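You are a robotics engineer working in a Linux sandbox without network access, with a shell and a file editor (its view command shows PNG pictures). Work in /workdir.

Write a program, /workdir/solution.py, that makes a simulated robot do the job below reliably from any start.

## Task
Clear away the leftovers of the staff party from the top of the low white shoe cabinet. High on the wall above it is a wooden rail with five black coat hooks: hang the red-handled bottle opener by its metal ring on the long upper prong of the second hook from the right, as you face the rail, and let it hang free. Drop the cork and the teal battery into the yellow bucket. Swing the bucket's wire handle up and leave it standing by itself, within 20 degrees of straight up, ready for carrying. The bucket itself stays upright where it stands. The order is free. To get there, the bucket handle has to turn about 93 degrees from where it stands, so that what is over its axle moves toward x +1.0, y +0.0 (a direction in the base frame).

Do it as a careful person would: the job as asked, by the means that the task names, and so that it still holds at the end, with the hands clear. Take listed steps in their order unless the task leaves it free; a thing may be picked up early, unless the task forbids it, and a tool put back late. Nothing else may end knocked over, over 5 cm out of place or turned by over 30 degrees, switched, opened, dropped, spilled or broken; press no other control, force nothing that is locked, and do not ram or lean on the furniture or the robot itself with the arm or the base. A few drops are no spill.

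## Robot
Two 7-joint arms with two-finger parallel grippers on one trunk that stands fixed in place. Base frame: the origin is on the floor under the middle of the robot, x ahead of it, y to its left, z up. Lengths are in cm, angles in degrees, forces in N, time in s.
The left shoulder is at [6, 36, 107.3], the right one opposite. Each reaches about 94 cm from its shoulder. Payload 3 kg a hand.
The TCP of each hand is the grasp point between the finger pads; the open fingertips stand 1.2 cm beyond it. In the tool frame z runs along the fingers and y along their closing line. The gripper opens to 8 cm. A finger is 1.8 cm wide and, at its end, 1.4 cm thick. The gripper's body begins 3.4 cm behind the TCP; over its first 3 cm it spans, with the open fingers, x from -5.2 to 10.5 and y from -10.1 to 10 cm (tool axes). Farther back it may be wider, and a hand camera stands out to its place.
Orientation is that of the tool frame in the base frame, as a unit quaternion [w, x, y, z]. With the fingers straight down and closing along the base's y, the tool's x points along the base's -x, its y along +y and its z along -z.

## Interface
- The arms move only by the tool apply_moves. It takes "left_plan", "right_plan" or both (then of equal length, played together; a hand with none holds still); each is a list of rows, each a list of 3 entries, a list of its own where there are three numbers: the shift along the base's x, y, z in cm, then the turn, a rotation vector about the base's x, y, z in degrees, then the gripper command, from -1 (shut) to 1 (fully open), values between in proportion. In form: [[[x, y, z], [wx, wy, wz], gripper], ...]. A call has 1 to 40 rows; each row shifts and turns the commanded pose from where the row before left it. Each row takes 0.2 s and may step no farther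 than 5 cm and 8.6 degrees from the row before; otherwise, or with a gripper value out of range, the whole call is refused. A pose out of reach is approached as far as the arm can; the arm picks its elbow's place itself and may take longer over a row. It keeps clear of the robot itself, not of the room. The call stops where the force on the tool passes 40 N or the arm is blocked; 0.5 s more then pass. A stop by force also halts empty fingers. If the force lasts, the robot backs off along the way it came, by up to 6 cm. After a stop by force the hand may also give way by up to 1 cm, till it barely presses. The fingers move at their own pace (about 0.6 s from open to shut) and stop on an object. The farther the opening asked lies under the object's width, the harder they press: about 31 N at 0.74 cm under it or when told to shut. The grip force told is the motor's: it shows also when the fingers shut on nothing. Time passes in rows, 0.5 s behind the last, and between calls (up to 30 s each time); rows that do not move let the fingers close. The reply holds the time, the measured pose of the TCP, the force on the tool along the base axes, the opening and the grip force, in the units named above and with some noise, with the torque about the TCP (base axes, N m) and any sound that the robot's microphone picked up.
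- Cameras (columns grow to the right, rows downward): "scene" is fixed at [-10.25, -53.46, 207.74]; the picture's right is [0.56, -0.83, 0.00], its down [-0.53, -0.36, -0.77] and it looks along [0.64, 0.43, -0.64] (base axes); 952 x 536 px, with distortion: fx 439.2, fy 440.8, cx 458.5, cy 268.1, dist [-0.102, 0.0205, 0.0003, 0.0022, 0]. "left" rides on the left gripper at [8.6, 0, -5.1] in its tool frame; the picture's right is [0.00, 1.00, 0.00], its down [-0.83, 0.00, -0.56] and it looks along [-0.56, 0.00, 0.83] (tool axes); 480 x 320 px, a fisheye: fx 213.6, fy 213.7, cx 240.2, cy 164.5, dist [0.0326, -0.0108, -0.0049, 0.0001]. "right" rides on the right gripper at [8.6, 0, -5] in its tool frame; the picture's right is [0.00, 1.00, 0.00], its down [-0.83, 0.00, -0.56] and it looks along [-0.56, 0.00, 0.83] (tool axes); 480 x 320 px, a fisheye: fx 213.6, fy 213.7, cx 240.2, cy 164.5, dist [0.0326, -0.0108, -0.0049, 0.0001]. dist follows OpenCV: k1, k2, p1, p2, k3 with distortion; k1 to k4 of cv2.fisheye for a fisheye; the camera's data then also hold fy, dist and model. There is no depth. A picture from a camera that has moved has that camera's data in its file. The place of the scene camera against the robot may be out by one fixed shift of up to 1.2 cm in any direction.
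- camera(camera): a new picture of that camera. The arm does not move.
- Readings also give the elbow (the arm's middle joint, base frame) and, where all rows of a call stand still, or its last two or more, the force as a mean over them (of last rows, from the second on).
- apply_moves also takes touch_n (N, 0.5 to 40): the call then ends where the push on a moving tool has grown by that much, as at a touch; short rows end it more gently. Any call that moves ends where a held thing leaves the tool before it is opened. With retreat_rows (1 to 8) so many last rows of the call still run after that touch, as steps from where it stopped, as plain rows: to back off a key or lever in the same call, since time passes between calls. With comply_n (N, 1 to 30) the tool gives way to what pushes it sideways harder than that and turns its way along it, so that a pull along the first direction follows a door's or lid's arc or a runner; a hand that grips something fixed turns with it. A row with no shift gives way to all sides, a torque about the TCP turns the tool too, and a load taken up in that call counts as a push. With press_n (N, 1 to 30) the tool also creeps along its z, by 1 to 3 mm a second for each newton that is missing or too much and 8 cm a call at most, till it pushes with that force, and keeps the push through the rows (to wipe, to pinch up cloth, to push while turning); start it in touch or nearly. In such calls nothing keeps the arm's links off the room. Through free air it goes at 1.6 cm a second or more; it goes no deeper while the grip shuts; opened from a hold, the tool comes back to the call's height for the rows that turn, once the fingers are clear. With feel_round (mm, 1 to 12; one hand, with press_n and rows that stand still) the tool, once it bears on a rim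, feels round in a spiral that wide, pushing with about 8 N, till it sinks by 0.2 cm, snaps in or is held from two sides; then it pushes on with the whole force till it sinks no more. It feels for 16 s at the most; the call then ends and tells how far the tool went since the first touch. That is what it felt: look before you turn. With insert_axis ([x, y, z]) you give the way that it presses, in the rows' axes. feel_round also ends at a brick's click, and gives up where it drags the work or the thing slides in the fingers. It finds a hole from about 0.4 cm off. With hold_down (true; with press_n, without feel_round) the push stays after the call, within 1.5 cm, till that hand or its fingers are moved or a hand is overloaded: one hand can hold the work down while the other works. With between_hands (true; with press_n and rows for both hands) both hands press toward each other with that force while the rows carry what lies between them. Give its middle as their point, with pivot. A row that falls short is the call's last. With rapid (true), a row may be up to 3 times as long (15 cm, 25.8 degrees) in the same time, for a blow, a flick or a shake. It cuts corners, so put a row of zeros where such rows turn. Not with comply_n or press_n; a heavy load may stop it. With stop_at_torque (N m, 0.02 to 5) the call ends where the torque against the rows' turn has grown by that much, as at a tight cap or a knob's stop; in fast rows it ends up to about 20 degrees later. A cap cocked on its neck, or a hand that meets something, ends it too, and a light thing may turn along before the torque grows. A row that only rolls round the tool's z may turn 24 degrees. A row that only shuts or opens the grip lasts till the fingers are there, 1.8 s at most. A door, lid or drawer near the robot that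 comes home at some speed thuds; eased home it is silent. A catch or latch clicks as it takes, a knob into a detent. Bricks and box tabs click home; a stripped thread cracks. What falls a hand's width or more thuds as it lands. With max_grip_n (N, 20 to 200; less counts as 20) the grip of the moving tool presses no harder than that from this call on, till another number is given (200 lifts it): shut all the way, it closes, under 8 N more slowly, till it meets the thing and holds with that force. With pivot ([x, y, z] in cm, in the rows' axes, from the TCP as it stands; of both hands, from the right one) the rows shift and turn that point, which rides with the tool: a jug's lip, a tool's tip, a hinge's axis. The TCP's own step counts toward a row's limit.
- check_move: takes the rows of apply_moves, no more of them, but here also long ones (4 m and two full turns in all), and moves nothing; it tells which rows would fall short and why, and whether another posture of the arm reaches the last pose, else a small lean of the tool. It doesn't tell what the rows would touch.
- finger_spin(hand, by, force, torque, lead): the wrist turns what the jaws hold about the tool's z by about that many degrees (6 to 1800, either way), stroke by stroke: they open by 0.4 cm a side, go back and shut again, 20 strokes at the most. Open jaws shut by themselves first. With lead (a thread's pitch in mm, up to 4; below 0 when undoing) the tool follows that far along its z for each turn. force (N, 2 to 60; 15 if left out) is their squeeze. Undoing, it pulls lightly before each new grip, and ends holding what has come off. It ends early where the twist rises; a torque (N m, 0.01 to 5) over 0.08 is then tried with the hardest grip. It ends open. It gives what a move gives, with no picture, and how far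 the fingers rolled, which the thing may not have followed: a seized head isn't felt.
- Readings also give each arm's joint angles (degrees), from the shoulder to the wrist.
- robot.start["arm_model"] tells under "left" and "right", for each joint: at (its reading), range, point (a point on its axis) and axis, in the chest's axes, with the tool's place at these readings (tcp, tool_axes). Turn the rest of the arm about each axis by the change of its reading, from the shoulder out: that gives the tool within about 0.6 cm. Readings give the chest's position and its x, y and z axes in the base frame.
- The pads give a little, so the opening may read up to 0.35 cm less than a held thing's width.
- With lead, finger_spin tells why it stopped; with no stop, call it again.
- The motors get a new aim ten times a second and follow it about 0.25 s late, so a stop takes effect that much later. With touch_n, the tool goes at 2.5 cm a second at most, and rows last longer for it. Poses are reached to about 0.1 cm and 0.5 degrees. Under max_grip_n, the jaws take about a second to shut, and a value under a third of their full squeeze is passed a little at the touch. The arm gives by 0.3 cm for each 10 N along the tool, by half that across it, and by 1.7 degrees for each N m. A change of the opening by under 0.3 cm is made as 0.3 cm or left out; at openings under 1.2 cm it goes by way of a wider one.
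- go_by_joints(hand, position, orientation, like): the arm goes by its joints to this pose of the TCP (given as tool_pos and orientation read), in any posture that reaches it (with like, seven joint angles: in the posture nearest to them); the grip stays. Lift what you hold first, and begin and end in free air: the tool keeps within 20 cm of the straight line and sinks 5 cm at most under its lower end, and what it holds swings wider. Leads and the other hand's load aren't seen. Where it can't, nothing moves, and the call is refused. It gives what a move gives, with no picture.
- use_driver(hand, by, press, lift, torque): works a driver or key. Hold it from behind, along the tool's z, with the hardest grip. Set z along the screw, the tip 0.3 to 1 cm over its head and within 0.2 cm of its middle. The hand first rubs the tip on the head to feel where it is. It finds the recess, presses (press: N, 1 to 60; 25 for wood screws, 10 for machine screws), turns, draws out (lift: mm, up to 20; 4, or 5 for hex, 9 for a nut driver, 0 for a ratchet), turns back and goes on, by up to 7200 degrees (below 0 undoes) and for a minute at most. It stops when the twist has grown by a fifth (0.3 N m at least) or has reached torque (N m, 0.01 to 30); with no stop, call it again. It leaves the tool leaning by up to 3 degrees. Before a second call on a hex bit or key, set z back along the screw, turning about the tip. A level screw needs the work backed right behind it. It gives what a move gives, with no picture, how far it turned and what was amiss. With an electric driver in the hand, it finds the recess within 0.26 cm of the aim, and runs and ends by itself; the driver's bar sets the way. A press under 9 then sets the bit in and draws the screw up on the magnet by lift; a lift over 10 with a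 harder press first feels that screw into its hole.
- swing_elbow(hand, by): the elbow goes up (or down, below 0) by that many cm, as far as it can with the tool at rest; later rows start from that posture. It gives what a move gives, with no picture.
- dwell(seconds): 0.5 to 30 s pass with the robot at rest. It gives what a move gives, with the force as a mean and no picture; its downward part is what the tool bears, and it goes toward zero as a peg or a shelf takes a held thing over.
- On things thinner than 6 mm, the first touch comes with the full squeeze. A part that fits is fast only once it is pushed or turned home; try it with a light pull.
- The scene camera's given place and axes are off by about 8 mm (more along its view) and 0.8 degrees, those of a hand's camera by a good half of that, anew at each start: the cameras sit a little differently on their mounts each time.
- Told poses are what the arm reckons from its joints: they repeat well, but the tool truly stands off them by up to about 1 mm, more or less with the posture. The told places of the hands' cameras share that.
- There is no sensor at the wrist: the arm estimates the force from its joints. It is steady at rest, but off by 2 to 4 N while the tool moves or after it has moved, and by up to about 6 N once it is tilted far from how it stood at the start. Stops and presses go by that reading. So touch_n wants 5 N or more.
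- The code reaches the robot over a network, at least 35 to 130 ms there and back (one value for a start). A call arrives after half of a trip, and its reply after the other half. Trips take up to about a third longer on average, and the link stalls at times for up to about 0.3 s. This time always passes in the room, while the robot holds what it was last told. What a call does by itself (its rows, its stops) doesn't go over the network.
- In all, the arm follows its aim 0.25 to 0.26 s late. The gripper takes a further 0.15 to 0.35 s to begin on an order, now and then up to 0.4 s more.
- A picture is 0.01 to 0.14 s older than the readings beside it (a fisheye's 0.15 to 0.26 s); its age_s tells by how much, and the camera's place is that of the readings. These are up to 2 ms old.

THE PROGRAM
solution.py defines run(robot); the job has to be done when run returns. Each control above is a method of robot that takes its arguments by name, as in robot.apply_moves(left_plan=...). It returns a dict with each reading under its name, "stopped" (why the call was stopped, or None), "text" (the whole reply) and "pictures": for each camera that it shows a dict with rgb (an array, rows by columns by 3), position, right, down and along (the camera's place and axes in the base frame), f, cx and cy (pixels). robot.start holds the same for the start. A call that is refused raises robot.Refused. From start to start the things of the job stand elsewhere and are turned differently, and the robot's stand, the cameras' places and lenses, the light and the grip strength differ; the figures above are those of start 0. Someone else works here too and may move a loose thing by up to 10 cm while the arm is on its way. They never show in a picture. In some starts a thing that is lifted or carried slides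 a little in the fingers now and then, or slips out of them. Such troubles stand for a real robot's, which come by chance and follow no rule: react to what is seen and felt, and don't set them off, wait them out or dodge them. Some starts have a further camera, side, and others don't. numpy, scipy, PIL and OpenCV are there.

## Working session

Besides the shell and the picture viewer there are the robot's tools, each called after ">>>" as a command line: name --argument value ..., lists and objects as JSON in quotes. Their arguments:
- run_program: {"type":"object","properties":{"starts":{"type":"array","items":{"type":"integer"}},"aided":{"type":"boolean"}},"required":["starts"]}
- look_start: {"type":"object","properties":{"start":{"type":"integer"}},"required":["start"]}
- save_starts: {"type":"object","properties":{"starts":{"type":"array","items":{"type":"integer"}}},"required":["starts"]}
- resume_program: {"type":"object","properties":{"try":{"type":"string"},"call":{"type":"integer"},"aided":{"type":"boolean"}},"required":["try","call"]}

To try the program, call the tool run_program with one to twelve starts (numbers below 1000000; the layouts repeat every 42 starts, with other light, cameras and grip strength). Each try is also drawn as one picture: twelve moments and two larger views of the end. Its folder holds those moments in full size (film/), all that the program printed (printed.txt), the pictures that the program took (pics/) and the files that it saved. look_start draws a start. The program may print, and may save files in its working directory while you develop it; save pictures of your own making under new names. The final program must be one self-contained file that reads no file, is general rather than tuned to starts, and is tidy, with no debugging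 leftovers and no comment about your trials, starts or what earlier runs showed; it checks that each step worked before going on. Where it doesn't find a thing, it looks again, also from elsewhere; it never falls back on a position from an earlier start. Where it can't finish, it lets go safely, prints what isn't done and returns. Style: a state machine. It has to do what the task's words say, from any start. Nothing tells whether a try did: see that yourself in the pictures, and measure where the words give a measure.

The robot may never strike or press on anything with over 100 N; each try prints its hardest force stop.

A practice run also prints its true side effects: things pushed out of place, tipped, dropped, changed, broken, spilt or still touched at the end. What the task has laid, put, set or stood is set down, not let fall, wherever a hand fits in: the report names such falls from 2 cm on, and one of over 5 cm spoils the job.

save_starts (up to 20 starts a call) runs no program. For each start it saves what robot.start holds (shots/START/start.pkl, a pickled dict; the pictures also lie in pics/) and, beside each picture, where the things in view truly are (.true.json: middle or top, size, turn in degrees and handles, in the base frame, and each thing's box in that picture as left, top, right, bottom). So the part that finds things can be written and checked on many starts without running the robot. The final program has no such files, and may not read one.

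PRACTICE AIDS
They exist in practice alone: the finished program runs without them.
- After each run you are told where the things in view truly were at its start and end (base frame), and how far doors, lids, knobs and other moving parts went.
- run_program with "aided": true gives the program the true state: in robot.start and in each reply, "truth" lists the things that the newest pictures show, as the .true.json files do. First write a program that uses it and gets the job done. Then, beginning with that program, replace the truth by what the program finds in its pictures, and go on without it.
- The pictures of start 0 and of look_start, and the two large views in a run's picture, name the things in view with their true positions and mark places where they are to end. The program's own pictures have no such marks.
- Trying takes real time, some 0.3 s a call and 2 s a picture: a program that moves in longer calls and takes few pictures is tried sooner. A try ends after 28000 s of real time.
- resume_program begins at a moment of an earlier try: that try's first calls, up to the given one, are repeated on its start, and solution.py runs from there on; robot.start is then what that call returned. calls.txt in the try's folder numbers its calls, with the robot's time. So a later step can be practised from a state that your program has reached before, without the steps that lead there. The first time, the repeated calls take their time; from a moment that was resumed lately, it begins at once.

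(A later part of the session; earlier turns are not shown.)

```bash
cd /workdir; cat src/a_head.py src/b_arm.py src/c_room.py
```

```text
"""Clears the shoe cabinet: cork and battery into the bucket, opener on its hook, handle up.

Lengths are in cm. The room frame has its origin on the floor under the middle of the
cabinet's back edge, u (x) pointing into the wall, v (y) to the left and z up.
"""
import collections
import itertools

import cv2
import numpy as np
from scipy.optimize import least_squares, minimize
from scipy.sparse.csgraph import dijkstra
from scipy.spatial.transform import Rotation

HANDS = ("right", "left")
UP = np.array([0.0, 0.0, 1.0])

# Sizes of the furniture and of the things.
TOP = 50.0                      # height of the cabinet's top
CABINET = (30.0, 75.0)          # depth and width of that top
WALL_GAP = 0.4                  # between the top's back edge and the wall
RIM_HEIGHT, RIM_RADIUS, FOOT_RADIUS = 26.5, 13.8, 10.6
BAIL_HEIGHT, BAIL_RADIUS, BAIL_REST = 24.5, 14.6, 93.0
PRONG_STANDOFF, PRONG_RADIUS, PRONG_SLOPE = 8.4, 0.38, 51.0     # of a hook's upper prong
CYLINDERS = {"battery": (1.3, 4.8), "cork": (1.2, 3.5)}     # radius, length
# The opener, along its length from its middle: the red handle's radii and the ring's opening.
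HANDLE = ((-7.0, 0.4), (-6.3, 1.0), (-4.2, 1.15), (-1.0, 0.96), (1.85, 0.73))
RING, RING_BAR = 5.3, 0.29
RING_SIDE = ((2.9, 0.55), (3.55, 1.55), (4.0, 1.78), (6.0, 1.78), (6.5, 1.58), (6.71, 1.1), (6.71, 0.0))
OPENER_HEIGHT, OPENER_SLOPE = 0.83, 4.2                         # as it lies, ring end down

GRASP_PLAY = 2.3                    # how much wider than a thing the fingers open for it
GRASP_OPENING = 2.3 + GRASP_PLAY    # across the cork, the battery or the opener's handle


# ---------------------------------------------------------------- geometry

def unit(v):
    v = np.asarray(v, float)
    return v / np.linalg.norm(v, axis=-1, keepdims=True)


def turn(axis, degrees):
    """Rotation matrix (or a stack of them) about an axis."""
    return Rotation.from_rotvec(np.radians(degrees)[..., None] * unit(axis)).as_matrix()


def heading(degrees):
    a = np.radians(degrees)
    return np.stack([np.cos(a), np.sin(a), np.zeros_like(a)], -1)


def bearing(v):
    return np.degrees(np.arctan2(v[1], v[0]))


def frame(z, x):
    """Axes (as columns) with this z, and with x as near to the given one as it can be."""
    z = unit(z)
    x = unit(x - z * np.sum(x * z, -1, keepdims=True))
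    return np.stack([x, np.cross(z, x), np.broadcast_to(z, x.shape)], -1)


def grid(*axes):
    return np.array(list(itertools.product(*axes)), float)


def circle(radius, z=0.0, count=24):
    return radius * heading(np.linspace(0, 360, count, endpoint=False)) + z * UP


def box_distance(points, low, high):
    d = np.maximum(np.asarray(low) - points, points - np.asarray(high))
    return np.linalg.norm(np.maximum(d, 0), axis=-1) + np.minimum(d.max(-1), 0)


def segment_distance(points, a, b):
    t = np.clip((points - a) @ (b - a) / ((b - a) @ (b - a)), 0, 1)
    return np.linalg.norm(points - a - t[..., None] * (b - a), axis=-1)


# ---------------------------------------------------------------- arm model

# Balls that cover the right arm: link, place from the shoulder with all joints at zero,
# radius. The left arm is its mirror image.
LINK_BALLS = np.array([
    (1, 0, 7, 0, 6.5), (1, 0, -7, 0, 6.5), (1, 0, 0, 12, 6.5), (1, 0, 0, 18, 6.0),
    (2, 0, 0, 23, 6.0), (2, 4, 4, 28, 5.8), (2, 8.2, 5.8, 31.6, 5.6),
    (3, 8.2, -5.8, 31.6, 5.6), (3, 8.2, 0, 31.6, 5.6), (3, 4, -4, 36, 5.8), (3, 0, 0, 41, 6.0),
    (4, 0, 0, 46, 5.8), (4, 0, 3.5, 51, 5.0), (4, 0, 7.5, 56, 3.6), (4, 0, 8.5, 60, 3.6),
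    (4, 0, 8.5, 64, 3.8), (4, 0, 8, 70, 5.0), (4, 0, 3.5, 70, 5.0),
    (5, 0, 0, 70, 5.0), (5, -4.5, 0, 70, 5.0), (5, -8.8, 0, 65.5, 5.0), (5, -8.8, 0, 71, 5.0),
    (6, -8.8, 0, 77, 4.8), (6, -8.8, 6.3, 78.3, 2.8), (6, -8.8, -6.3, 78.3, 2.8)])
SHOULDER_BALLS, WRIST_BALL = 2, 16      # the balls that stay in place; the first of the wrist
HAND_BULK = np.array([(0, -6, -7, 6), (0, 6, -7, 6), (0, 0, -2, 6), (8, 0, -6, 5), (6, 0, 3, 6)])
FINGER_BALLS = 20


def hand_balls(opening):
    """Balls (x, y, z, radius) that cover the gripper, in tool axes; the fingers come first."""
    half = opening / 2
    fingers = [(x, side * (half + y), z, 0.3) for side in (-1, 1) for x in (-0.6, 0.6)
               for y, z in ((0.3, 0.9), (1.1, 0.9), (0.3, -0.4), (1.2, -0.4), (2.3, -2.4))]
    body = [(x, y, z, 1.0) for x, z in ((-1.1, -4.4), (1.1, -4.4), (-1.6, -7.5), (1.6, -7.5),
                                        (-1.8, -10.8), (1.8, -10.8))
            for y in np.linspace(-9.2, 9.2, 9)]
    block = [(-4.4, y, z, 0.9) for y in (-1.2, 1.2) for z in (-5.2, -8.0)]
    camera = [(9.3, 0, -6.4, 2.1), (6.5, 0, -8.0, 1.0), (4.0, 0, -9.0, 1.2)]
    return np.array(fingers + body + block + camera)


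class Arm:
    """Kinematics of one arm; every method takes a stack of postures (radians)."""

    def __init__(self, start, hand):
        model = start["arm_model"][hand]
        chest, origin = np.array(start["chest axes"]).T, np.array(start["chest position"])
        self.low, self.high = np.radians(model["range"]).T + [[0.008], [-0.008]]
        self.home = np.radians(model["at"])
        self.points = np.array(model["point"]) @ chest.T + origin
        self.axes = unit(np.array(model["axis"]) @ chest.T)
        self.tcp = chest @ model["tcp"] + origin
        self.tool = Rotation.from_matrix(chest @ np.array(model["tool_axes"]).T).as_matrix()
        self.shoulder = self.points[0]
        self.skew = np.array([np.cross(np.eye(3), axis) for axis in self.axes])
        straight = self.chain(np.zeros((1, 7)))
        self.ball_link = LINK_BALLS[:, 0].astype(int)
        places = (LINK_BALLS[:, 1:4] * [1, 1 if hand == "right" else -1, 1]) @ chest.T
        self.ball_place = [(self.shoulder + place - straight[i][1][0]) @ straight[i][0][0]
                           for i, place in zip(self.ball_link, places)]
        low = np.maximum(self.low, np.radians([-120, -60, -75, 35, -150, -30, -205]))
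        high = np.minimum(self.high, np.radians([120, 95, 75, 155, 150, 130, 115]))
        self.seeds = np.random.default_rng(0).uniform(low, high, (30000, 7))
        self.seed_keys = self.key(*self.pose(self.seeds))

    def chain(self, q):
        """Rotation and shift of each link against the posture of the model."""
        angle = (q - self.home)[:, :, None, None]
        rot, shift, links = np.eye(3)[None], np.zeros((1, 3)), []
        for i, (point, k) in enumerate(zip(self.points, self.skew)):
            joint = rot @ point + shift
            rot = rot @ (np.eye(3) + np.sin(angle[:, i]) * k + (1 - np.cos(angle[:, i])) * (k @ k))
            shift = joint - rot @ point
            links.append((rot, shift))
        return links

    def pose(self, q):
        rot, shift = self.chain(np.atleast_2d(q))[-1]
        return rot @ self.tcp + shift, rot @ self.tool

    def bulk(self, q):
        """Places and radii of the links' balls, followed by a few large ones for the gripper."""
        links = self.chain(np.atleast_2d(q))
        places = [links[i][0] @ place + links[i][1] for i, place in zip(self.ball_link, self.ball_place)]
        places += [links[-1][0] @ (self.tcp + self.tool @ ball[:3]) + links[-1][1] for ball in HAND_BULK]
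        return np.stack(places, 1), np.r_[LINK_BALLS[:, 4], HAND_BULK[:, 3]]

    @staticmethod
    def key(p, rot):
        return np.hstack([p - 20 * rot[:, :, 2], 18 * rot[:, :, 2], 10 * rot[:, :, 0]])

    def shortfall(self, p, rot):
        """Quick estimate of how far the wrist would be beyond its reach (below 0: within)."""
        to_hand = p - 20.7 * rot[:, :, 2] - self.shoulder
        ahead = unit(to_hand * [1, 1, 0])
        # The upper arm cannot point far below the level, which shortens the reach downward.
        from_elbow = to_hand - (30.0 * ahead - 12.8 * UP)
        low = from_elbow[:, 2] < -0.45 * np.sum(from_elbow * ahead, 1)
        to_hand = np.where(low[:, None], from_elbow, to_hand)
        along = np.sum(to_hand * rot[:, :, 2], 1)
        across = np.sqrt(np.maximum(np.sum(to_hand ** 2, 1) - along ** 2, 0))
        return np.hypot(along, across - 8.8) - np.where(low, 39.25, 71.85)

    def solve(self, p, rot, q, steps=40):
        """Postures for the poses, by damped least squares from q, and which are reached."""
        q = np.array(np.broadcast_to(q, (len(p), 7)))
        busy = np.arange(len(p))
        for _ in range(steps):
            links = self.chain(q[busy])
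            tcp, tool = links[-1][0] @ self.tcp + links[-1][1], links[-1][0] @ self.tool
            twist = Rotation.from_matrix(rot[busy] @ tool.transpose(0, 2, 1)).as_rotvec()
            error = np.hstack([p[busy] - tcp, 20 * twist])
            size = np.linalg.norm(error, axis=1)
            axes = np.stack([r @ a for (r, _), a in zip(links, self.axes)], 1)
            joints = np.stack([r @ c + s for (r, s), c in zip(links, self.points)], 1)
            jac = np.concatenate([np.cross(axes, tcp[:, None] - joints), 20 * axes], 2)
            normal = jac.transpose(0, 2, 1) @ jac + (0.3 + 2 * size)[:, None, None] * np.eye(6)
            step = (jac @ np.linalg.solve(normal, error[..., None]))[..., 0]
            step /= np.maximum(1, np.abs(step).max(1) / 0.4)[:, None]
            step, busy = step[size > 0.03], busy[size > 0.03]
            if not len(busy):
                break
            q[busy] = np.clip(q[busy] + step, self.low, self.high)
            q[busy, 3] = np.maximum(q[busy, 3], np.radians(32.5))
        return q, ~np.isin(np.arange(len(p)), busy)

    def postures(self, p, rot, near, count=5):
        """Several postures for each pose, one of them from near: the poses' indices and the postures."""
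        keys = self.key(p, rot)
        gap = np.sum(self.seed_keys ** 2, 1) - 2 * keys @ self.seed_keys.T
        seeds = self.seeds[np.argpartition(gap, count, axis=1)[:, :count]]
        seeds = np.concatenate([seeds, near[:, None]], 1)
        index = np.repeat(np.arange(len(p)), count + 1)
        q, reached = self.solve(p[index], rot[index], seeds.reshape(-1, 7))
        return index[reached], q[reached]

    def awkwardness(self, q):
        """Cost of a posture: joints near their ends, arm stretched, elbow or wrist twisted."""
        slack = np.degrees(np.minimum(q - self.low, self.high - q))
        d = np.degrees(q)
        return (np.sum(np.maximum(0, 1 - slack / 15) ** 2, 1) * 1.5
                + np.maximum(0, 1 - (d[:, 3] - 32) / 25) ** 2
                + 0.6 * (d[:, 2] / 90) ** 2 + 0.3 * (d[:, 4] / 90) ** 2
                + (np.maximum(0, -d[:, 1] - 30) / 30) ** 2)


# ---------------------------------------------------------------- room model

class Room:
    """The cabinet's place, as measured, and what the arms have to keep clear of."""

    # Boxes in the room frame.
    BOXES = {"cabinet": ((-30.5, -38, 0), (0, 38, TOP)), "drawer": ((-36, -10, 30), (-30, 10, 47)),
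             "rail": ((-8.6, -37, 158), (1, 37, 171)), "key box": ((-42, 66.5, 127), (-7, 80, 169))}
    FREE = ((-150, -61, 0), (WALL_GAP, 74, 220))
    # Boxes in the base frame: the robot's platform and mast.
    OWN = (((-21, -49, 0), (19, 49, 75)), ((-32, -10, 75), (-5, 10, 172)))

    def __init__(self, x, y, yaw):
        self.settle(x, y, yaw)
        self.bucket = None              # middle of the bucket's foot
        self.bail_way = -self.ahead     # where the handle points when it lies level
        self.bail_angle = BAIL_REST     # from straight up, toward bail_way
        self.things = {}                # name -> Thing that lies on the cabinet

    def settle(self, x, y, yaw):
        self.origin, self.yaw, self.axes = np.array([x, y, 0.0]), yaw, turn(UP, yaw)
        self.ahead, self.left = self.axes[:, 0], self.axes[:, 1]

    def local(self, points):
        return (points - self.origin) @ self.axes

    def place(self, local):
        return np.asarray(local, float) @ self.axes.T + self.origin

    def on_top(self, points, margin=0.0):
        u, v, _ = np.moveaxis(self.local(points), -1, 0)
        return (u < margin) & (u > -CABINET[0] - margin) & (np.abs(v) < CABINET[1] / 2 + margin)

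    def from_brink(self, points):
        """How far the points are inside the edges over which a thing could fall off the top."""
        u, v, _ = np.moveaxis(self.local(points), -1, 0)
        return np.minimum(u + CABINET[0], CABINET[1] / 2 - np.abs(v))

    def inward(self, point):
        """A level shift of up to 4 cm from the point toward the part of the top that is far from all edges."""
        u, v, z = self.local(point)
        by = self.place([np.clip(u, -18, -12), np.clip(v, -25, 25), z]) - point
        return by / max(1.0, np.linalg.norm(by) / 4)

    def bail_point(self, angle, radius=BAIL_RADIUS):
        a = np.radians(angle)[..., None]
        return self.bucket + BAIL_HEIGHT * UP + radius * (np.sin(a) * self.bail_way + np.cos(a) * UP)

    def distance(self, points, skip=()):
        """Distance from each point to the nearest obstacle; skip names what to leave out."""
        local = self.local(points)
        d = np.minimum(local - self.FREE[0], self.FREE[1] - local).min(-1)
        for name, box in self.BOXES.items():
            if name not in skip:
                d = np.minimum(d, box_distance(local, *box))
        for box in self.OWN:
            d = np.minimum(d, box_distance(points, *box))
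        for name, thing in self.things.items():
            if name not in skip:
                a, b, radius = thing.capsule()
                d = np.minimum(d, segment_distance(points, a, b) - radius)
        if self.bucket is None:
            return d
        off = points - self.bucket
        r = np.hypot(off[..., 0], off[..., 1])
        foot, rim = np.array([FOOT_RADIUS, 0]), np.array([RIM_RADIUS - 0.4, RIM_HEIGHT - 0.4])
        d = np.minimum(d, segment_distance(np.stack([r, off[..., 2]], -1), foot, rim) - 0.45)
        if "hollow" not in skip:
            d = np.where(r < FOOT_RADIUS + (rim - foot)[0] * off[..., 2] / rim[1],
                         np.minimum(d, off[..., 2] - RIM_HEIGHT), d)
        if "bail" not in skip:
            off = off - BAIL_HEIGHT * UP
            out = unit(self.bail_point(self.bail_angle) - self.bail_point(0, 0))
            axle = np.cross(UP, self.bail_way)
            a, b, c = off @ out, off @ axle, off @ np.cross(out, axle)
            flat = np.where(a > 0, np.hypot(a, b) - BAIL_RADIUS, np.hypot(a, np.abs(b) - BAIL_RADIUS))
            d = np.minimum(d, np.hypot(flat, c) - np.where(np.abs(b) < 7, 1.2, 0.6))
        return d


class Thing:
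    """A loose thing: the middle of its body and its axes (x along its length)."""

    def __init__(self, name, centre, axes):
        self.name, self.centre, self.axes = name, np.asarray(centre, float), axes
        self.along = axes[:, 0]

    def moved(self, p, rot):
        """From tool axes into the base frame, with the tool at this pose."""
        return Thing(self.name, p + rot @ self.centre, rot @ self.axes)

    def seen_from(self, p, rot):
        """From the base frame into the axes of the tool at this pose."""
        return Thing(self.name, (self.centre - p) @ rot, rot.T @ self.axes)

    def standing(self):
        return abs(self.along[2]) > 0.7

    def ring(self):
        return self.centre + RING * self.along

    def balls(self):
        """Balls (x, y, z, radius) that cover the thing."""
        if self.name == "opener":
            own = [(x, 0, 0, radius) for x, radius in HANDLE]
            own += [(x, side * y, 0, RING_BAR) for x, y in RING_SIDE[2:-1] for side in (-1, 1)]
        else:
            radius, length = CYLINDERS[self.name]
            own = [(x, 0, 0, radius) for x in (radius - length / 2, 0, length / 2 - radius)]
        own = np.array(own)
        return np.column_stack([self.centre + own[:, :3] @ self.axes.T, own[:, 3]])

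    def capsule(self):
        radius, length = CYLINDERS.get(self.name, (1.7, 15.5))
        half = (length / 2 - 0.6 * radius) * self.along
        return self.centre - half, self.centre + half, radius
```

```bash
cd /workdir; cat src/d_body.py; cat dev/log.py
```

```text
# ---------------------------------------------------------------- moving

# A pose (p, rot) of a family, its posture q, the fingers' opening and the posture to come from.
Plan = collections.namedtuple("Plan", "cost hand values p rot q opening before")
EASY, BARRED = 5.0, 100.0       # costs up to which a pose leaves room for errors, from which it is ruled out


class Trouble(Exception):
    """A step did not go as planned; the state machine decides what comes next."""


class Body:
    """Plans and makes the arms' moves, and keeps the newest readings."""

    def __init__(self, robot):
        self.robot, self.readings = robot, dict(robot.start)
        self.arms = {hand: Arm(robot.start, hand) for hand in HANDS}
        self.opening = {hand: self.width(hand) for hand in HANDS}      # as last ordered
        self.hand = None        # the arm at work; the other one waits where it began
        self.held = None        # the Thing in its fingers, in tool axes
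        self.room = None
        self.random = np.random.default_rng(1)

    def width(self, hand):
        return self.readings[hand + "_width"]

    def force(self, hand):
        return np.array(self.readings[hand + "_ft_force"])

    def joints(self, hand):
        return np.radians(self.readings[hand + "_joint angles"])

    def pose(self, hand):
        w, x, y, z = self.readings[hand + "_orientation"]
        return np.array(self.readings[hand + "_tool_pos"]), Rotation.from_quat([x, y, z, w]).as_matrix()

    # -- planning

    def hand_clearance(self, hand, p, rot, opening=None, skip=()):
        """Clearance of the gripper and its load; fingers and load may pass a little nearer."""
        opening = self.width(hand) if opening is None else opening
        load = self.held.balls() if self.held and "load" not in skip else np.zeros((0, 4))
        balls = np.vstack([load, hand_balls(opening)])
        gap = self.room.distance(p[:, None] + balls[:, :3] @ rot.transpose(0, 2, 1), skip) - balls[:, 3]
        gap[:, :len(load) + FINGER_BALLS] += 0.35
        return gap.min(1)

    def arm_clearance(self, hand, q):
        """Clearance of the links from the room, and of links and gripper from the robot."""
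        arm, other = self.arms[hand], self.arms[HANDS[hand == HANDS[0]]]
        own, radii = arm.bulk(q)
        theirs, their_radii = other.bulk(other.home)
        links = slice(SHOULDER_BALLS, len(LINK_BALLS))
        gap = (self.room.distance(own[:, links]) - radii[links]).min(1)
        square = (np.sum(own ** 2, 2)[..., None] + np.sum(theirs[0] ** 2, 1) - 2 * own @ theirs[0].T)
        apart = np.sqrt(np.maximum(square, 0)) - radii[:, None] - their_radii
        column = segment_distance(own[:, WRIST_BALL:], arm.shoulder + 8 * UP, arm.shoulder - 33 * UP)
        folded = np.minimum(162 - np.degrees(q[:, 3]), 145 - np.degrees(q[:, 5]))
        return np.min([gap, apart.min((1, 2)) - 2, (column - radii[WRIST_BALL:]).min(1) - 13, folded], 0)

    def clearance(self, hand, q, opening=None, skip=()):
        return np.minimum(self.hand_clearance(hand, *self.arms[hand].pose(q), opening, skip),
                          self.arm_clearance(hand, q))

    def rate(self, hand, p, rot, cost, near, opening=None, skip=(), need=0.6, want=2.5, keep=60):
        """Postures for the most promising of the poses: their indices, postures and costs."""
        arm = self.arms[hand]

        def tightness(gap, need, want):
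            lack = np.clip((want - gap) / (want - need), 0, 1)
            return 3 * lack ** 2 + (gap < need) * (BARRED + 30 * (need - gap))

        short = arm.shortfall(p, rot)
        cost = cost + np.maximum(0, 1 + short / 2.5) ** 2
        index = np.flatnonzero(short < 0)
        index = index[np.argsort(cost[index])[:2500]]
        if not len(index):
            return []
        cost[index] += tightness(self.hand_clearance(hand, p[index], rot[index], opening, skip), need, want)
        index = index[np.argsort(cost[index])]
        allowed = index[keep:][cost[index[keep:]] < BARRED]
        index = np.r_[index[:keep], self.random.permutation(allowed)[:keep]]
        which, q = arm.postures(p[index], rot[index], near[index])
        if not len(which):
            return []
        total = (cost[index[which]] + tightness(self.arm_clearance(hand, q), need + 0.3, 5.0)
                 + arm.awkwardness(q) + 0.12 * np.linalg.norm(q - self.joints(hand), axis=1))
        return list(zip(index[which], q, total))

    def search(self, hand, make, low, high, approach=lambda plan: plan.q, count=5000, **rules):
        """The best pose of a family: make(values) gives positions, axes and costs.

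        Draws values between low and high, then again and again round the best ones. approach(plan)
        gives the posture to come from, or None to turn the pose down. Returns a Plan, or None.
        """
        low, high, found = np.array(low, float), np.array(high, float), []
        for stage, spread in enumerate((0.2, 0.12, 0.05, 0.1, 0.05, 0.03, 0.02)[:count]):
            if found:
                parents = [found[i] for i in self.random.integers(min(25, len(found)), size=700)]
                values = np.array([plan.values for plan in parents])
                values = np.clip(values + spread * (high - low) * self.random.normal(size=values.shape), low, high)
                near = np.array([plan.q for plan in parents]) + spread * self.random.normal(size=(700, 7))
            else:
                values = self.random.uniform(low, high, (count * (1 + stage), len(low)))
                near = np.tile(self.joints(hand), (len(values), 1))
            p, rot, cost = make(values)
            found += [Plan(total, hand, values[i], p[i], rot[i], q, rules.get("opening"), None)
                      for i, q, total in self.rate(hand, p, rot, cost, near, **rules)]
            found.sort(key=lambda plan: plan.cost)
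            if stage >= 2 and not (found and EASY < found[0].cost < 3 * BARRED):
                break
        found = [plan for plan in found if plan.cost < BARRED]
        for rank in np.unique(np.geomspace(1, len(found), 70).astype(int)) if found else ():
            before = approach(found[rank - 1])
            if before is not None:
                return found[rank - 1]._replace(before=before)
        return None

    def search_both(self, *family, **rules):
        """The best Plan with either hand, or None; a change of hands has to be worth while."""
        first = self.hand or HANDS[0]
        plan = self.search(first, *family, **rules)
        if self.held or (plan and plan.cost < 2.5):
            return plan
        other = self.search(HANDS[first == HANDS[0]], *family, **rules)
        return other if other and (plan is None or other.cost + 1 < plan.cost) else plan

    def trace(self, hand, q, poses, opening=None, skip=(), need=0.4):
        """The posture after following the poses from q, or None if that is not clear."""
        arm, path = self.arms[hand], [q]
        for p, rot in poses:
            q, reached = arm.solve(p[None], rot[None], path[-1])
            if not reached[0] or np.abs(q[0] - path[-1]).max() > 0.6:
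                return None
            path.append(q[0])
        return path[-1] if self.clearance(hand, np.array(path[1:]), opening, skip).min() > need else None

    def back_off(self, plan, shifts, opening=None, skip=(), need=0.4):
        """The posture after the first of the straight shifts from the planned pose that is clear, or None."""
        for by in np.atleast_2d(shifts):
            q = self.trace(plan.hand, plan.q, line(plan.p, plan.rot, by), opening, skip, need)
            if q is not None:
                return q
        return None

    def waypoints(self, arm, ends, scatter):
        """Postures that withdraw from either end toward the shoulder, and others between those."""
        random, near = self.random, np.repeat(ends, 30, 0)
        p, rot = arm.pose(near)
        inward = unit(arm.shoulder - p) * random.uniform(0, 1, (60, 3)) * random.uniform(8, 50, (60, 1))
        near = arm.solve(p + inward, rot, near, 12)[0]
        share, homeward, spread = random.uniform(0, 1, (3, 600, 1))
        between = share * random.choice(near[:30], 600) + (1 - share) * random.choice(near[30:], 600)
        between += homeward ** 2 * (arm.home - between) * [0, 1, 1, 1, 1, 1, 0]
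        between[:, 3] += random.uniform(0, 0.6, 600)
        between += scatter * spread * random.normal(size=between.shape)
        return np.clip(np.vstack([near, between]), arm.low + 0.02, arm.high - 0.02)

    def route(self, hand, goal):
        """Postures to pass on a short clear way to the goal; a load stays over the cabinet if it can."""
        arm, ends = self.arms[hand], np.array([self.joints(hand), goal])
        end_keys, end_gaps = arm.key(*arm.pose(ends)), self.clearance(hand, ends) - 0.35

        def survey(q):
            """Which postures are clear (near the ends less room will do), their keys and their weights."""
            p, rot = arm.pose(q)
            keys = arm.key(p, rot)
            need = (end_gaps + margin / 40 * np.linalg.norm(keys[:, None] - end_keys, axis=2)).min(1)
            astray = ~self.room.on_top(p, -4) & (self.held is not None)
            clear = self.clearance(hand, q) > np.minimum(need, margin)
            return clear, np.hstack([keys, 8 * q]), 1 + 1.5 * astray

        def length(a, b):
            clear, keys, weights = survey(np.linspace(a, b, 2 + int(np.abs(b - a).max() / 0.045)))
            return np.linalg.norm(np.diff(keys, axis=0), axis=1) @ weights[1:] + 8 if clear.all() else np.inf

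        for margin, scatter in ((4.0, 0.25), (3.0, 0.5), (2.0, 0.3), (1.5, 0.9)):
            if self.held is None and np.isfinite(length(*ends)):
                return ends
            # A road map, whose roads are checked only once a shortest way leads along them.
            stops = self.waypoints(arm, ends, scatter)
            stops = np.vstack([ends, stops[survey(stops)[0]][:150]])
            _, keys, weights = survey(stops)
            roads = np.linalg.norm(keys[:, None] - keys, axis=2)
            roads = roads * (1 + roads / 150) * (weights[:, None] + weights) / 2 + 8
            checked = np.zeros(roads.shape, bool)
            for _ in range(150):
                path = shortest(roads)
                legs = [(a, b) for a, b in zip(path, path[1:]) if not checked[a, b]]
                if not legs:
                    break
                for a, b in legs:
                    roads[a, b] = roads[b, a] = length(stops[a], stops[b])
                    checked[a, b] = checked[b, a] = True
            path = shortest(np.where(checked, roads, np.inf))
            if path[-1] == 1:
                return stops[path]
        raise Trouble("no clear way for the %s arm" % hand)

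    # -- acting

    def call(self, control, **arguments):
        """Makes a call; returns why it was stopped, or None."""
        try:
            self.readings.update(control(**arguments))
        except self.robot.Refused as refusal:
            raise Trouble("a move was refused: %s" % refusal)
        return self.readings["stopped"]

    def take_posture(self, hand, goal, splits=2):
        """One move by the joints; if the robot refuses it, it is made in two halves."""
        p, rot = self.arms[hand].pose(goal)
        try:
            stopped = self.call(self.robot.go_by_joints, hand=hand, position=p[0].tolist(),
                                orientation=np.roll(Rotation.from_matrix(rot[0]).as_quat(), 1).tolist(),
                                like=np.degrees(goal).tolist())
        except Trouble:
            if not splits:
                raise
            for q in ((self.joints(hand) + goal) / 2, goal):
                self.take_posture(hand, q, splits - 1)
        else:
            if stopped:
                raise Trouble(stopped)

    def travel(self, hand, goal):
        """Takes the arm to a posture through free air, in short legs."""
        if self.hand not in (None, hand):
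            self.park()
        stops, self.hand = self.route(hand, goal), hand
        for a, b in zip(stops, stops[1:]):
            legs = int(np.ceil(np.max(np.abs(b - a) / [0.6, 0.5, 0.6, 0.6, 0.9, 0.7, 1.3])))
            for q in np.linspace(a, b, legs + 1)[1:]:
                self.take_posture(hand, q)

    def park(self):
        if self.hand:
            self.travel(self.hand, self.arms[self.hand].home)
        self.hand = None

    def glide(self, hand, poses, step=2.5, **options):
        """Moves the tool along straight lines through the poses; returns why it was stopped."""
        rows, (p, rot) = [], self.pose(hand)
        for to_p, to_rot in poses:
            shift, twist = to_p - p, Rotation.from_matrix(to_rot @ rot.T).as_rotvec(degrees=True)
            count = 1 + int(max(np.linalg.norm(shift) / step, np.linalg.norm(twist) / min(8, 3 * step)))
            rows += [[(shift / count).tolist(), (twist / count).tolist(), self.opening[hand] / 4 - 1]] * count
            p, rot = to_p, to_rot
        for first in range(0, len(rows), 40):
            stopped = self.call(self.robot.apply_moves, **{hand + "_plan": rows[first:first + 40]}, **options)
            if stopped:
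                return stopped
        return None

    def shift(self, hand, by, step=2.5, **options):
        p, rot = self.pose(hand)
        return self.glide(hand, [(p + by, rot)], step, **options)

    def grip(self, hand, opening):
        """Sets the fingers, waits for them and returns the opening that is read."""
        self.opening[hand] = float(np.clip(opening, 0, 8))
        row = [[0, 0, 0], [0, 0, 0], self.opening[hand] / 4 - 1]
        self.call(self.robot.apply_moves, **{hand + "_plan": [row] * 3})
        return self.width(hand)

    def release(self, by=GRASP_PLAY):
        self.held = None
        self.grip(self.hand, self.width(self.hand) + by)


def shortest(roads):
    """The stops on the shortest way from stop 0 to stop 1; only stop 0 if there is none."""
    previous, path = dijkstra(roads, indices=1, return_predecessors=True)[1], [0]
    while previous[path[-1]] >= 0:
        path.append(previous[path[-1]])
    return path


def line(p, rot, by, step=2.5):
    """Poses along a straight shift from p."""
    count = max(1, int(np.ceil(np.linalg.norm(by) / step)))
    return [(p + by * (i + 1) / count, rot) for i in range(count)]



# ---- development logging (not part of the final program)
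import time as _time, functools as _ft
_T={}
_print=print; _lf=open('log.txt','w'); _brief=[]
def print(*a,**k):
    _print(*a,file=_lf,flush=True); t=' '.join(map(str,a))
    if t[0] not in ' [': _print(t[:150])
def _tr(name):
    return _T.get({'opener':'bottle opener'}.get(name,name))
_call=Body.call
def _call2(self,control,**a):
    try: s=_call(self,control,**a)
    except Trouble: print('      refused',np.degrees(self.joints(self.hand or 'right')).round(),np.round(a.get('like',0))); raise
    t=self.readings.get('truth')
    if t is not None and self.readings.get('pictures') and 'camera' in a:
        t=t['things'] if isinstance(t,dict) else t
        _T.update({x['name']:x for x in t})
    _n[0]+=1
    if s: print('      stop:',s[:70],self.pose(self.hand or 'right')[0],self.force(self.hand or 'right'))
    return s
_n=[0]; Body.call=_call2
def _wrap(name):
    f=getattr(Job,name)
    @_ft.wraps(f)
    def g(self):
        print('[%d|%.0fs|cpu %.0f] %s %s %s'%(_n[0],self.body.readings['clock'],_time.process_time(),name,self.goal,self.body.hand),flush=True)
        if name in('put_off','drag','lay_down','let_go'): _brief.append(name)
        r=f(self)
        if name in('orient','survey') and 'bucket' in _T:
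            tr=truth_room({**truth(self.body),**_T}); print('      room err',tr.local(self.room.origin)[:2],'%.1f'%(self.room.yaw-tr.yaw),list(self.room.things))
        if name=='find_hook': print('      tip',self.room.local(self.tip),self.tip,self.hanger)
        return r
    setattr(Job,name,g)
for _k in('orient survey locate find_hook reach grasp put_off drag lay_down drop check_bucket swing check_handle hang check_hook recover let_go finish rake').split():
    if hasattr(Job,_k): _wrap(_k)
_ft0=find_thing
def find_thing(pictures,room,name,expected=None):
    t=_ft0(pictures,room,name,expected); tr=_tr(name)
    if t is None: print('      see',name,'None (%d)'%len(pictures))
    elif tr: print('      see',name,len(pictures),'err',(t.centre-tr['centre']),'%.0f'%((bearing(t.along)-tr['yaw']+180)%360-180) if name=='opener' else 'up %.1f'%t.along[2])
    else: print('      see',name,len(pictures),t.centre,t.along)
    return t
_fb0=find_bucket
def find_bucket(pictures,*a):
    b=_fb0(pictures,*a); tr=_tr('bucket')
    print('      bucket',len(pictures),b if b is None or not tr else ('err',(b-tr['centre'])[:2])); return b
_fl0=find_bail
def find_bail(*a):
    b=_fl0(*a); print('      bail',b and np.array(b),_T.get('bucket handle',{}).get('now')); return b
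_fh0=find_held_opener
def find_held_opener(pic,p,rot,ex):
    t=_fh0(pic,p,rot,ex); tr=_tr('opener')
    print('      held',t and t.ring(),'was',ex.ring(),t and tr and (t.moved(p,rot).centre-tr['centre'])); return t
_s0=Body.search
def _s1(self,hand,make,*a,**k):
    pl=_s0(self,hand,make,*a,**k); n=make.__qualname__.split('.')[0]
    if k.get('count')!=1 and(n!='Eyes' or pl is None or pl.cost>6): print('      plan',n,hand,pl and('%.1f'%pl.cost,pl.values.round(1).tolist(),np.degrees(pl.q).round().astype(int).tolist()))
    return pl
Body.search=_s1
_g0=Body.grip
def _g1(self,hand,o):
    w=_g0(self,hand,o)
    if o==0: print('      grip',w)
    return w
Body.grip=_g1
_run=run
def run(robot):
    t=robot.start.get('truth')
    if t: _T.update({x['name']:x for x in(t['things'] if isinstance(t,dict) else t)})
    _run(robot); print('END cpu %.0f'%_time.process_time(),*_brief)
```

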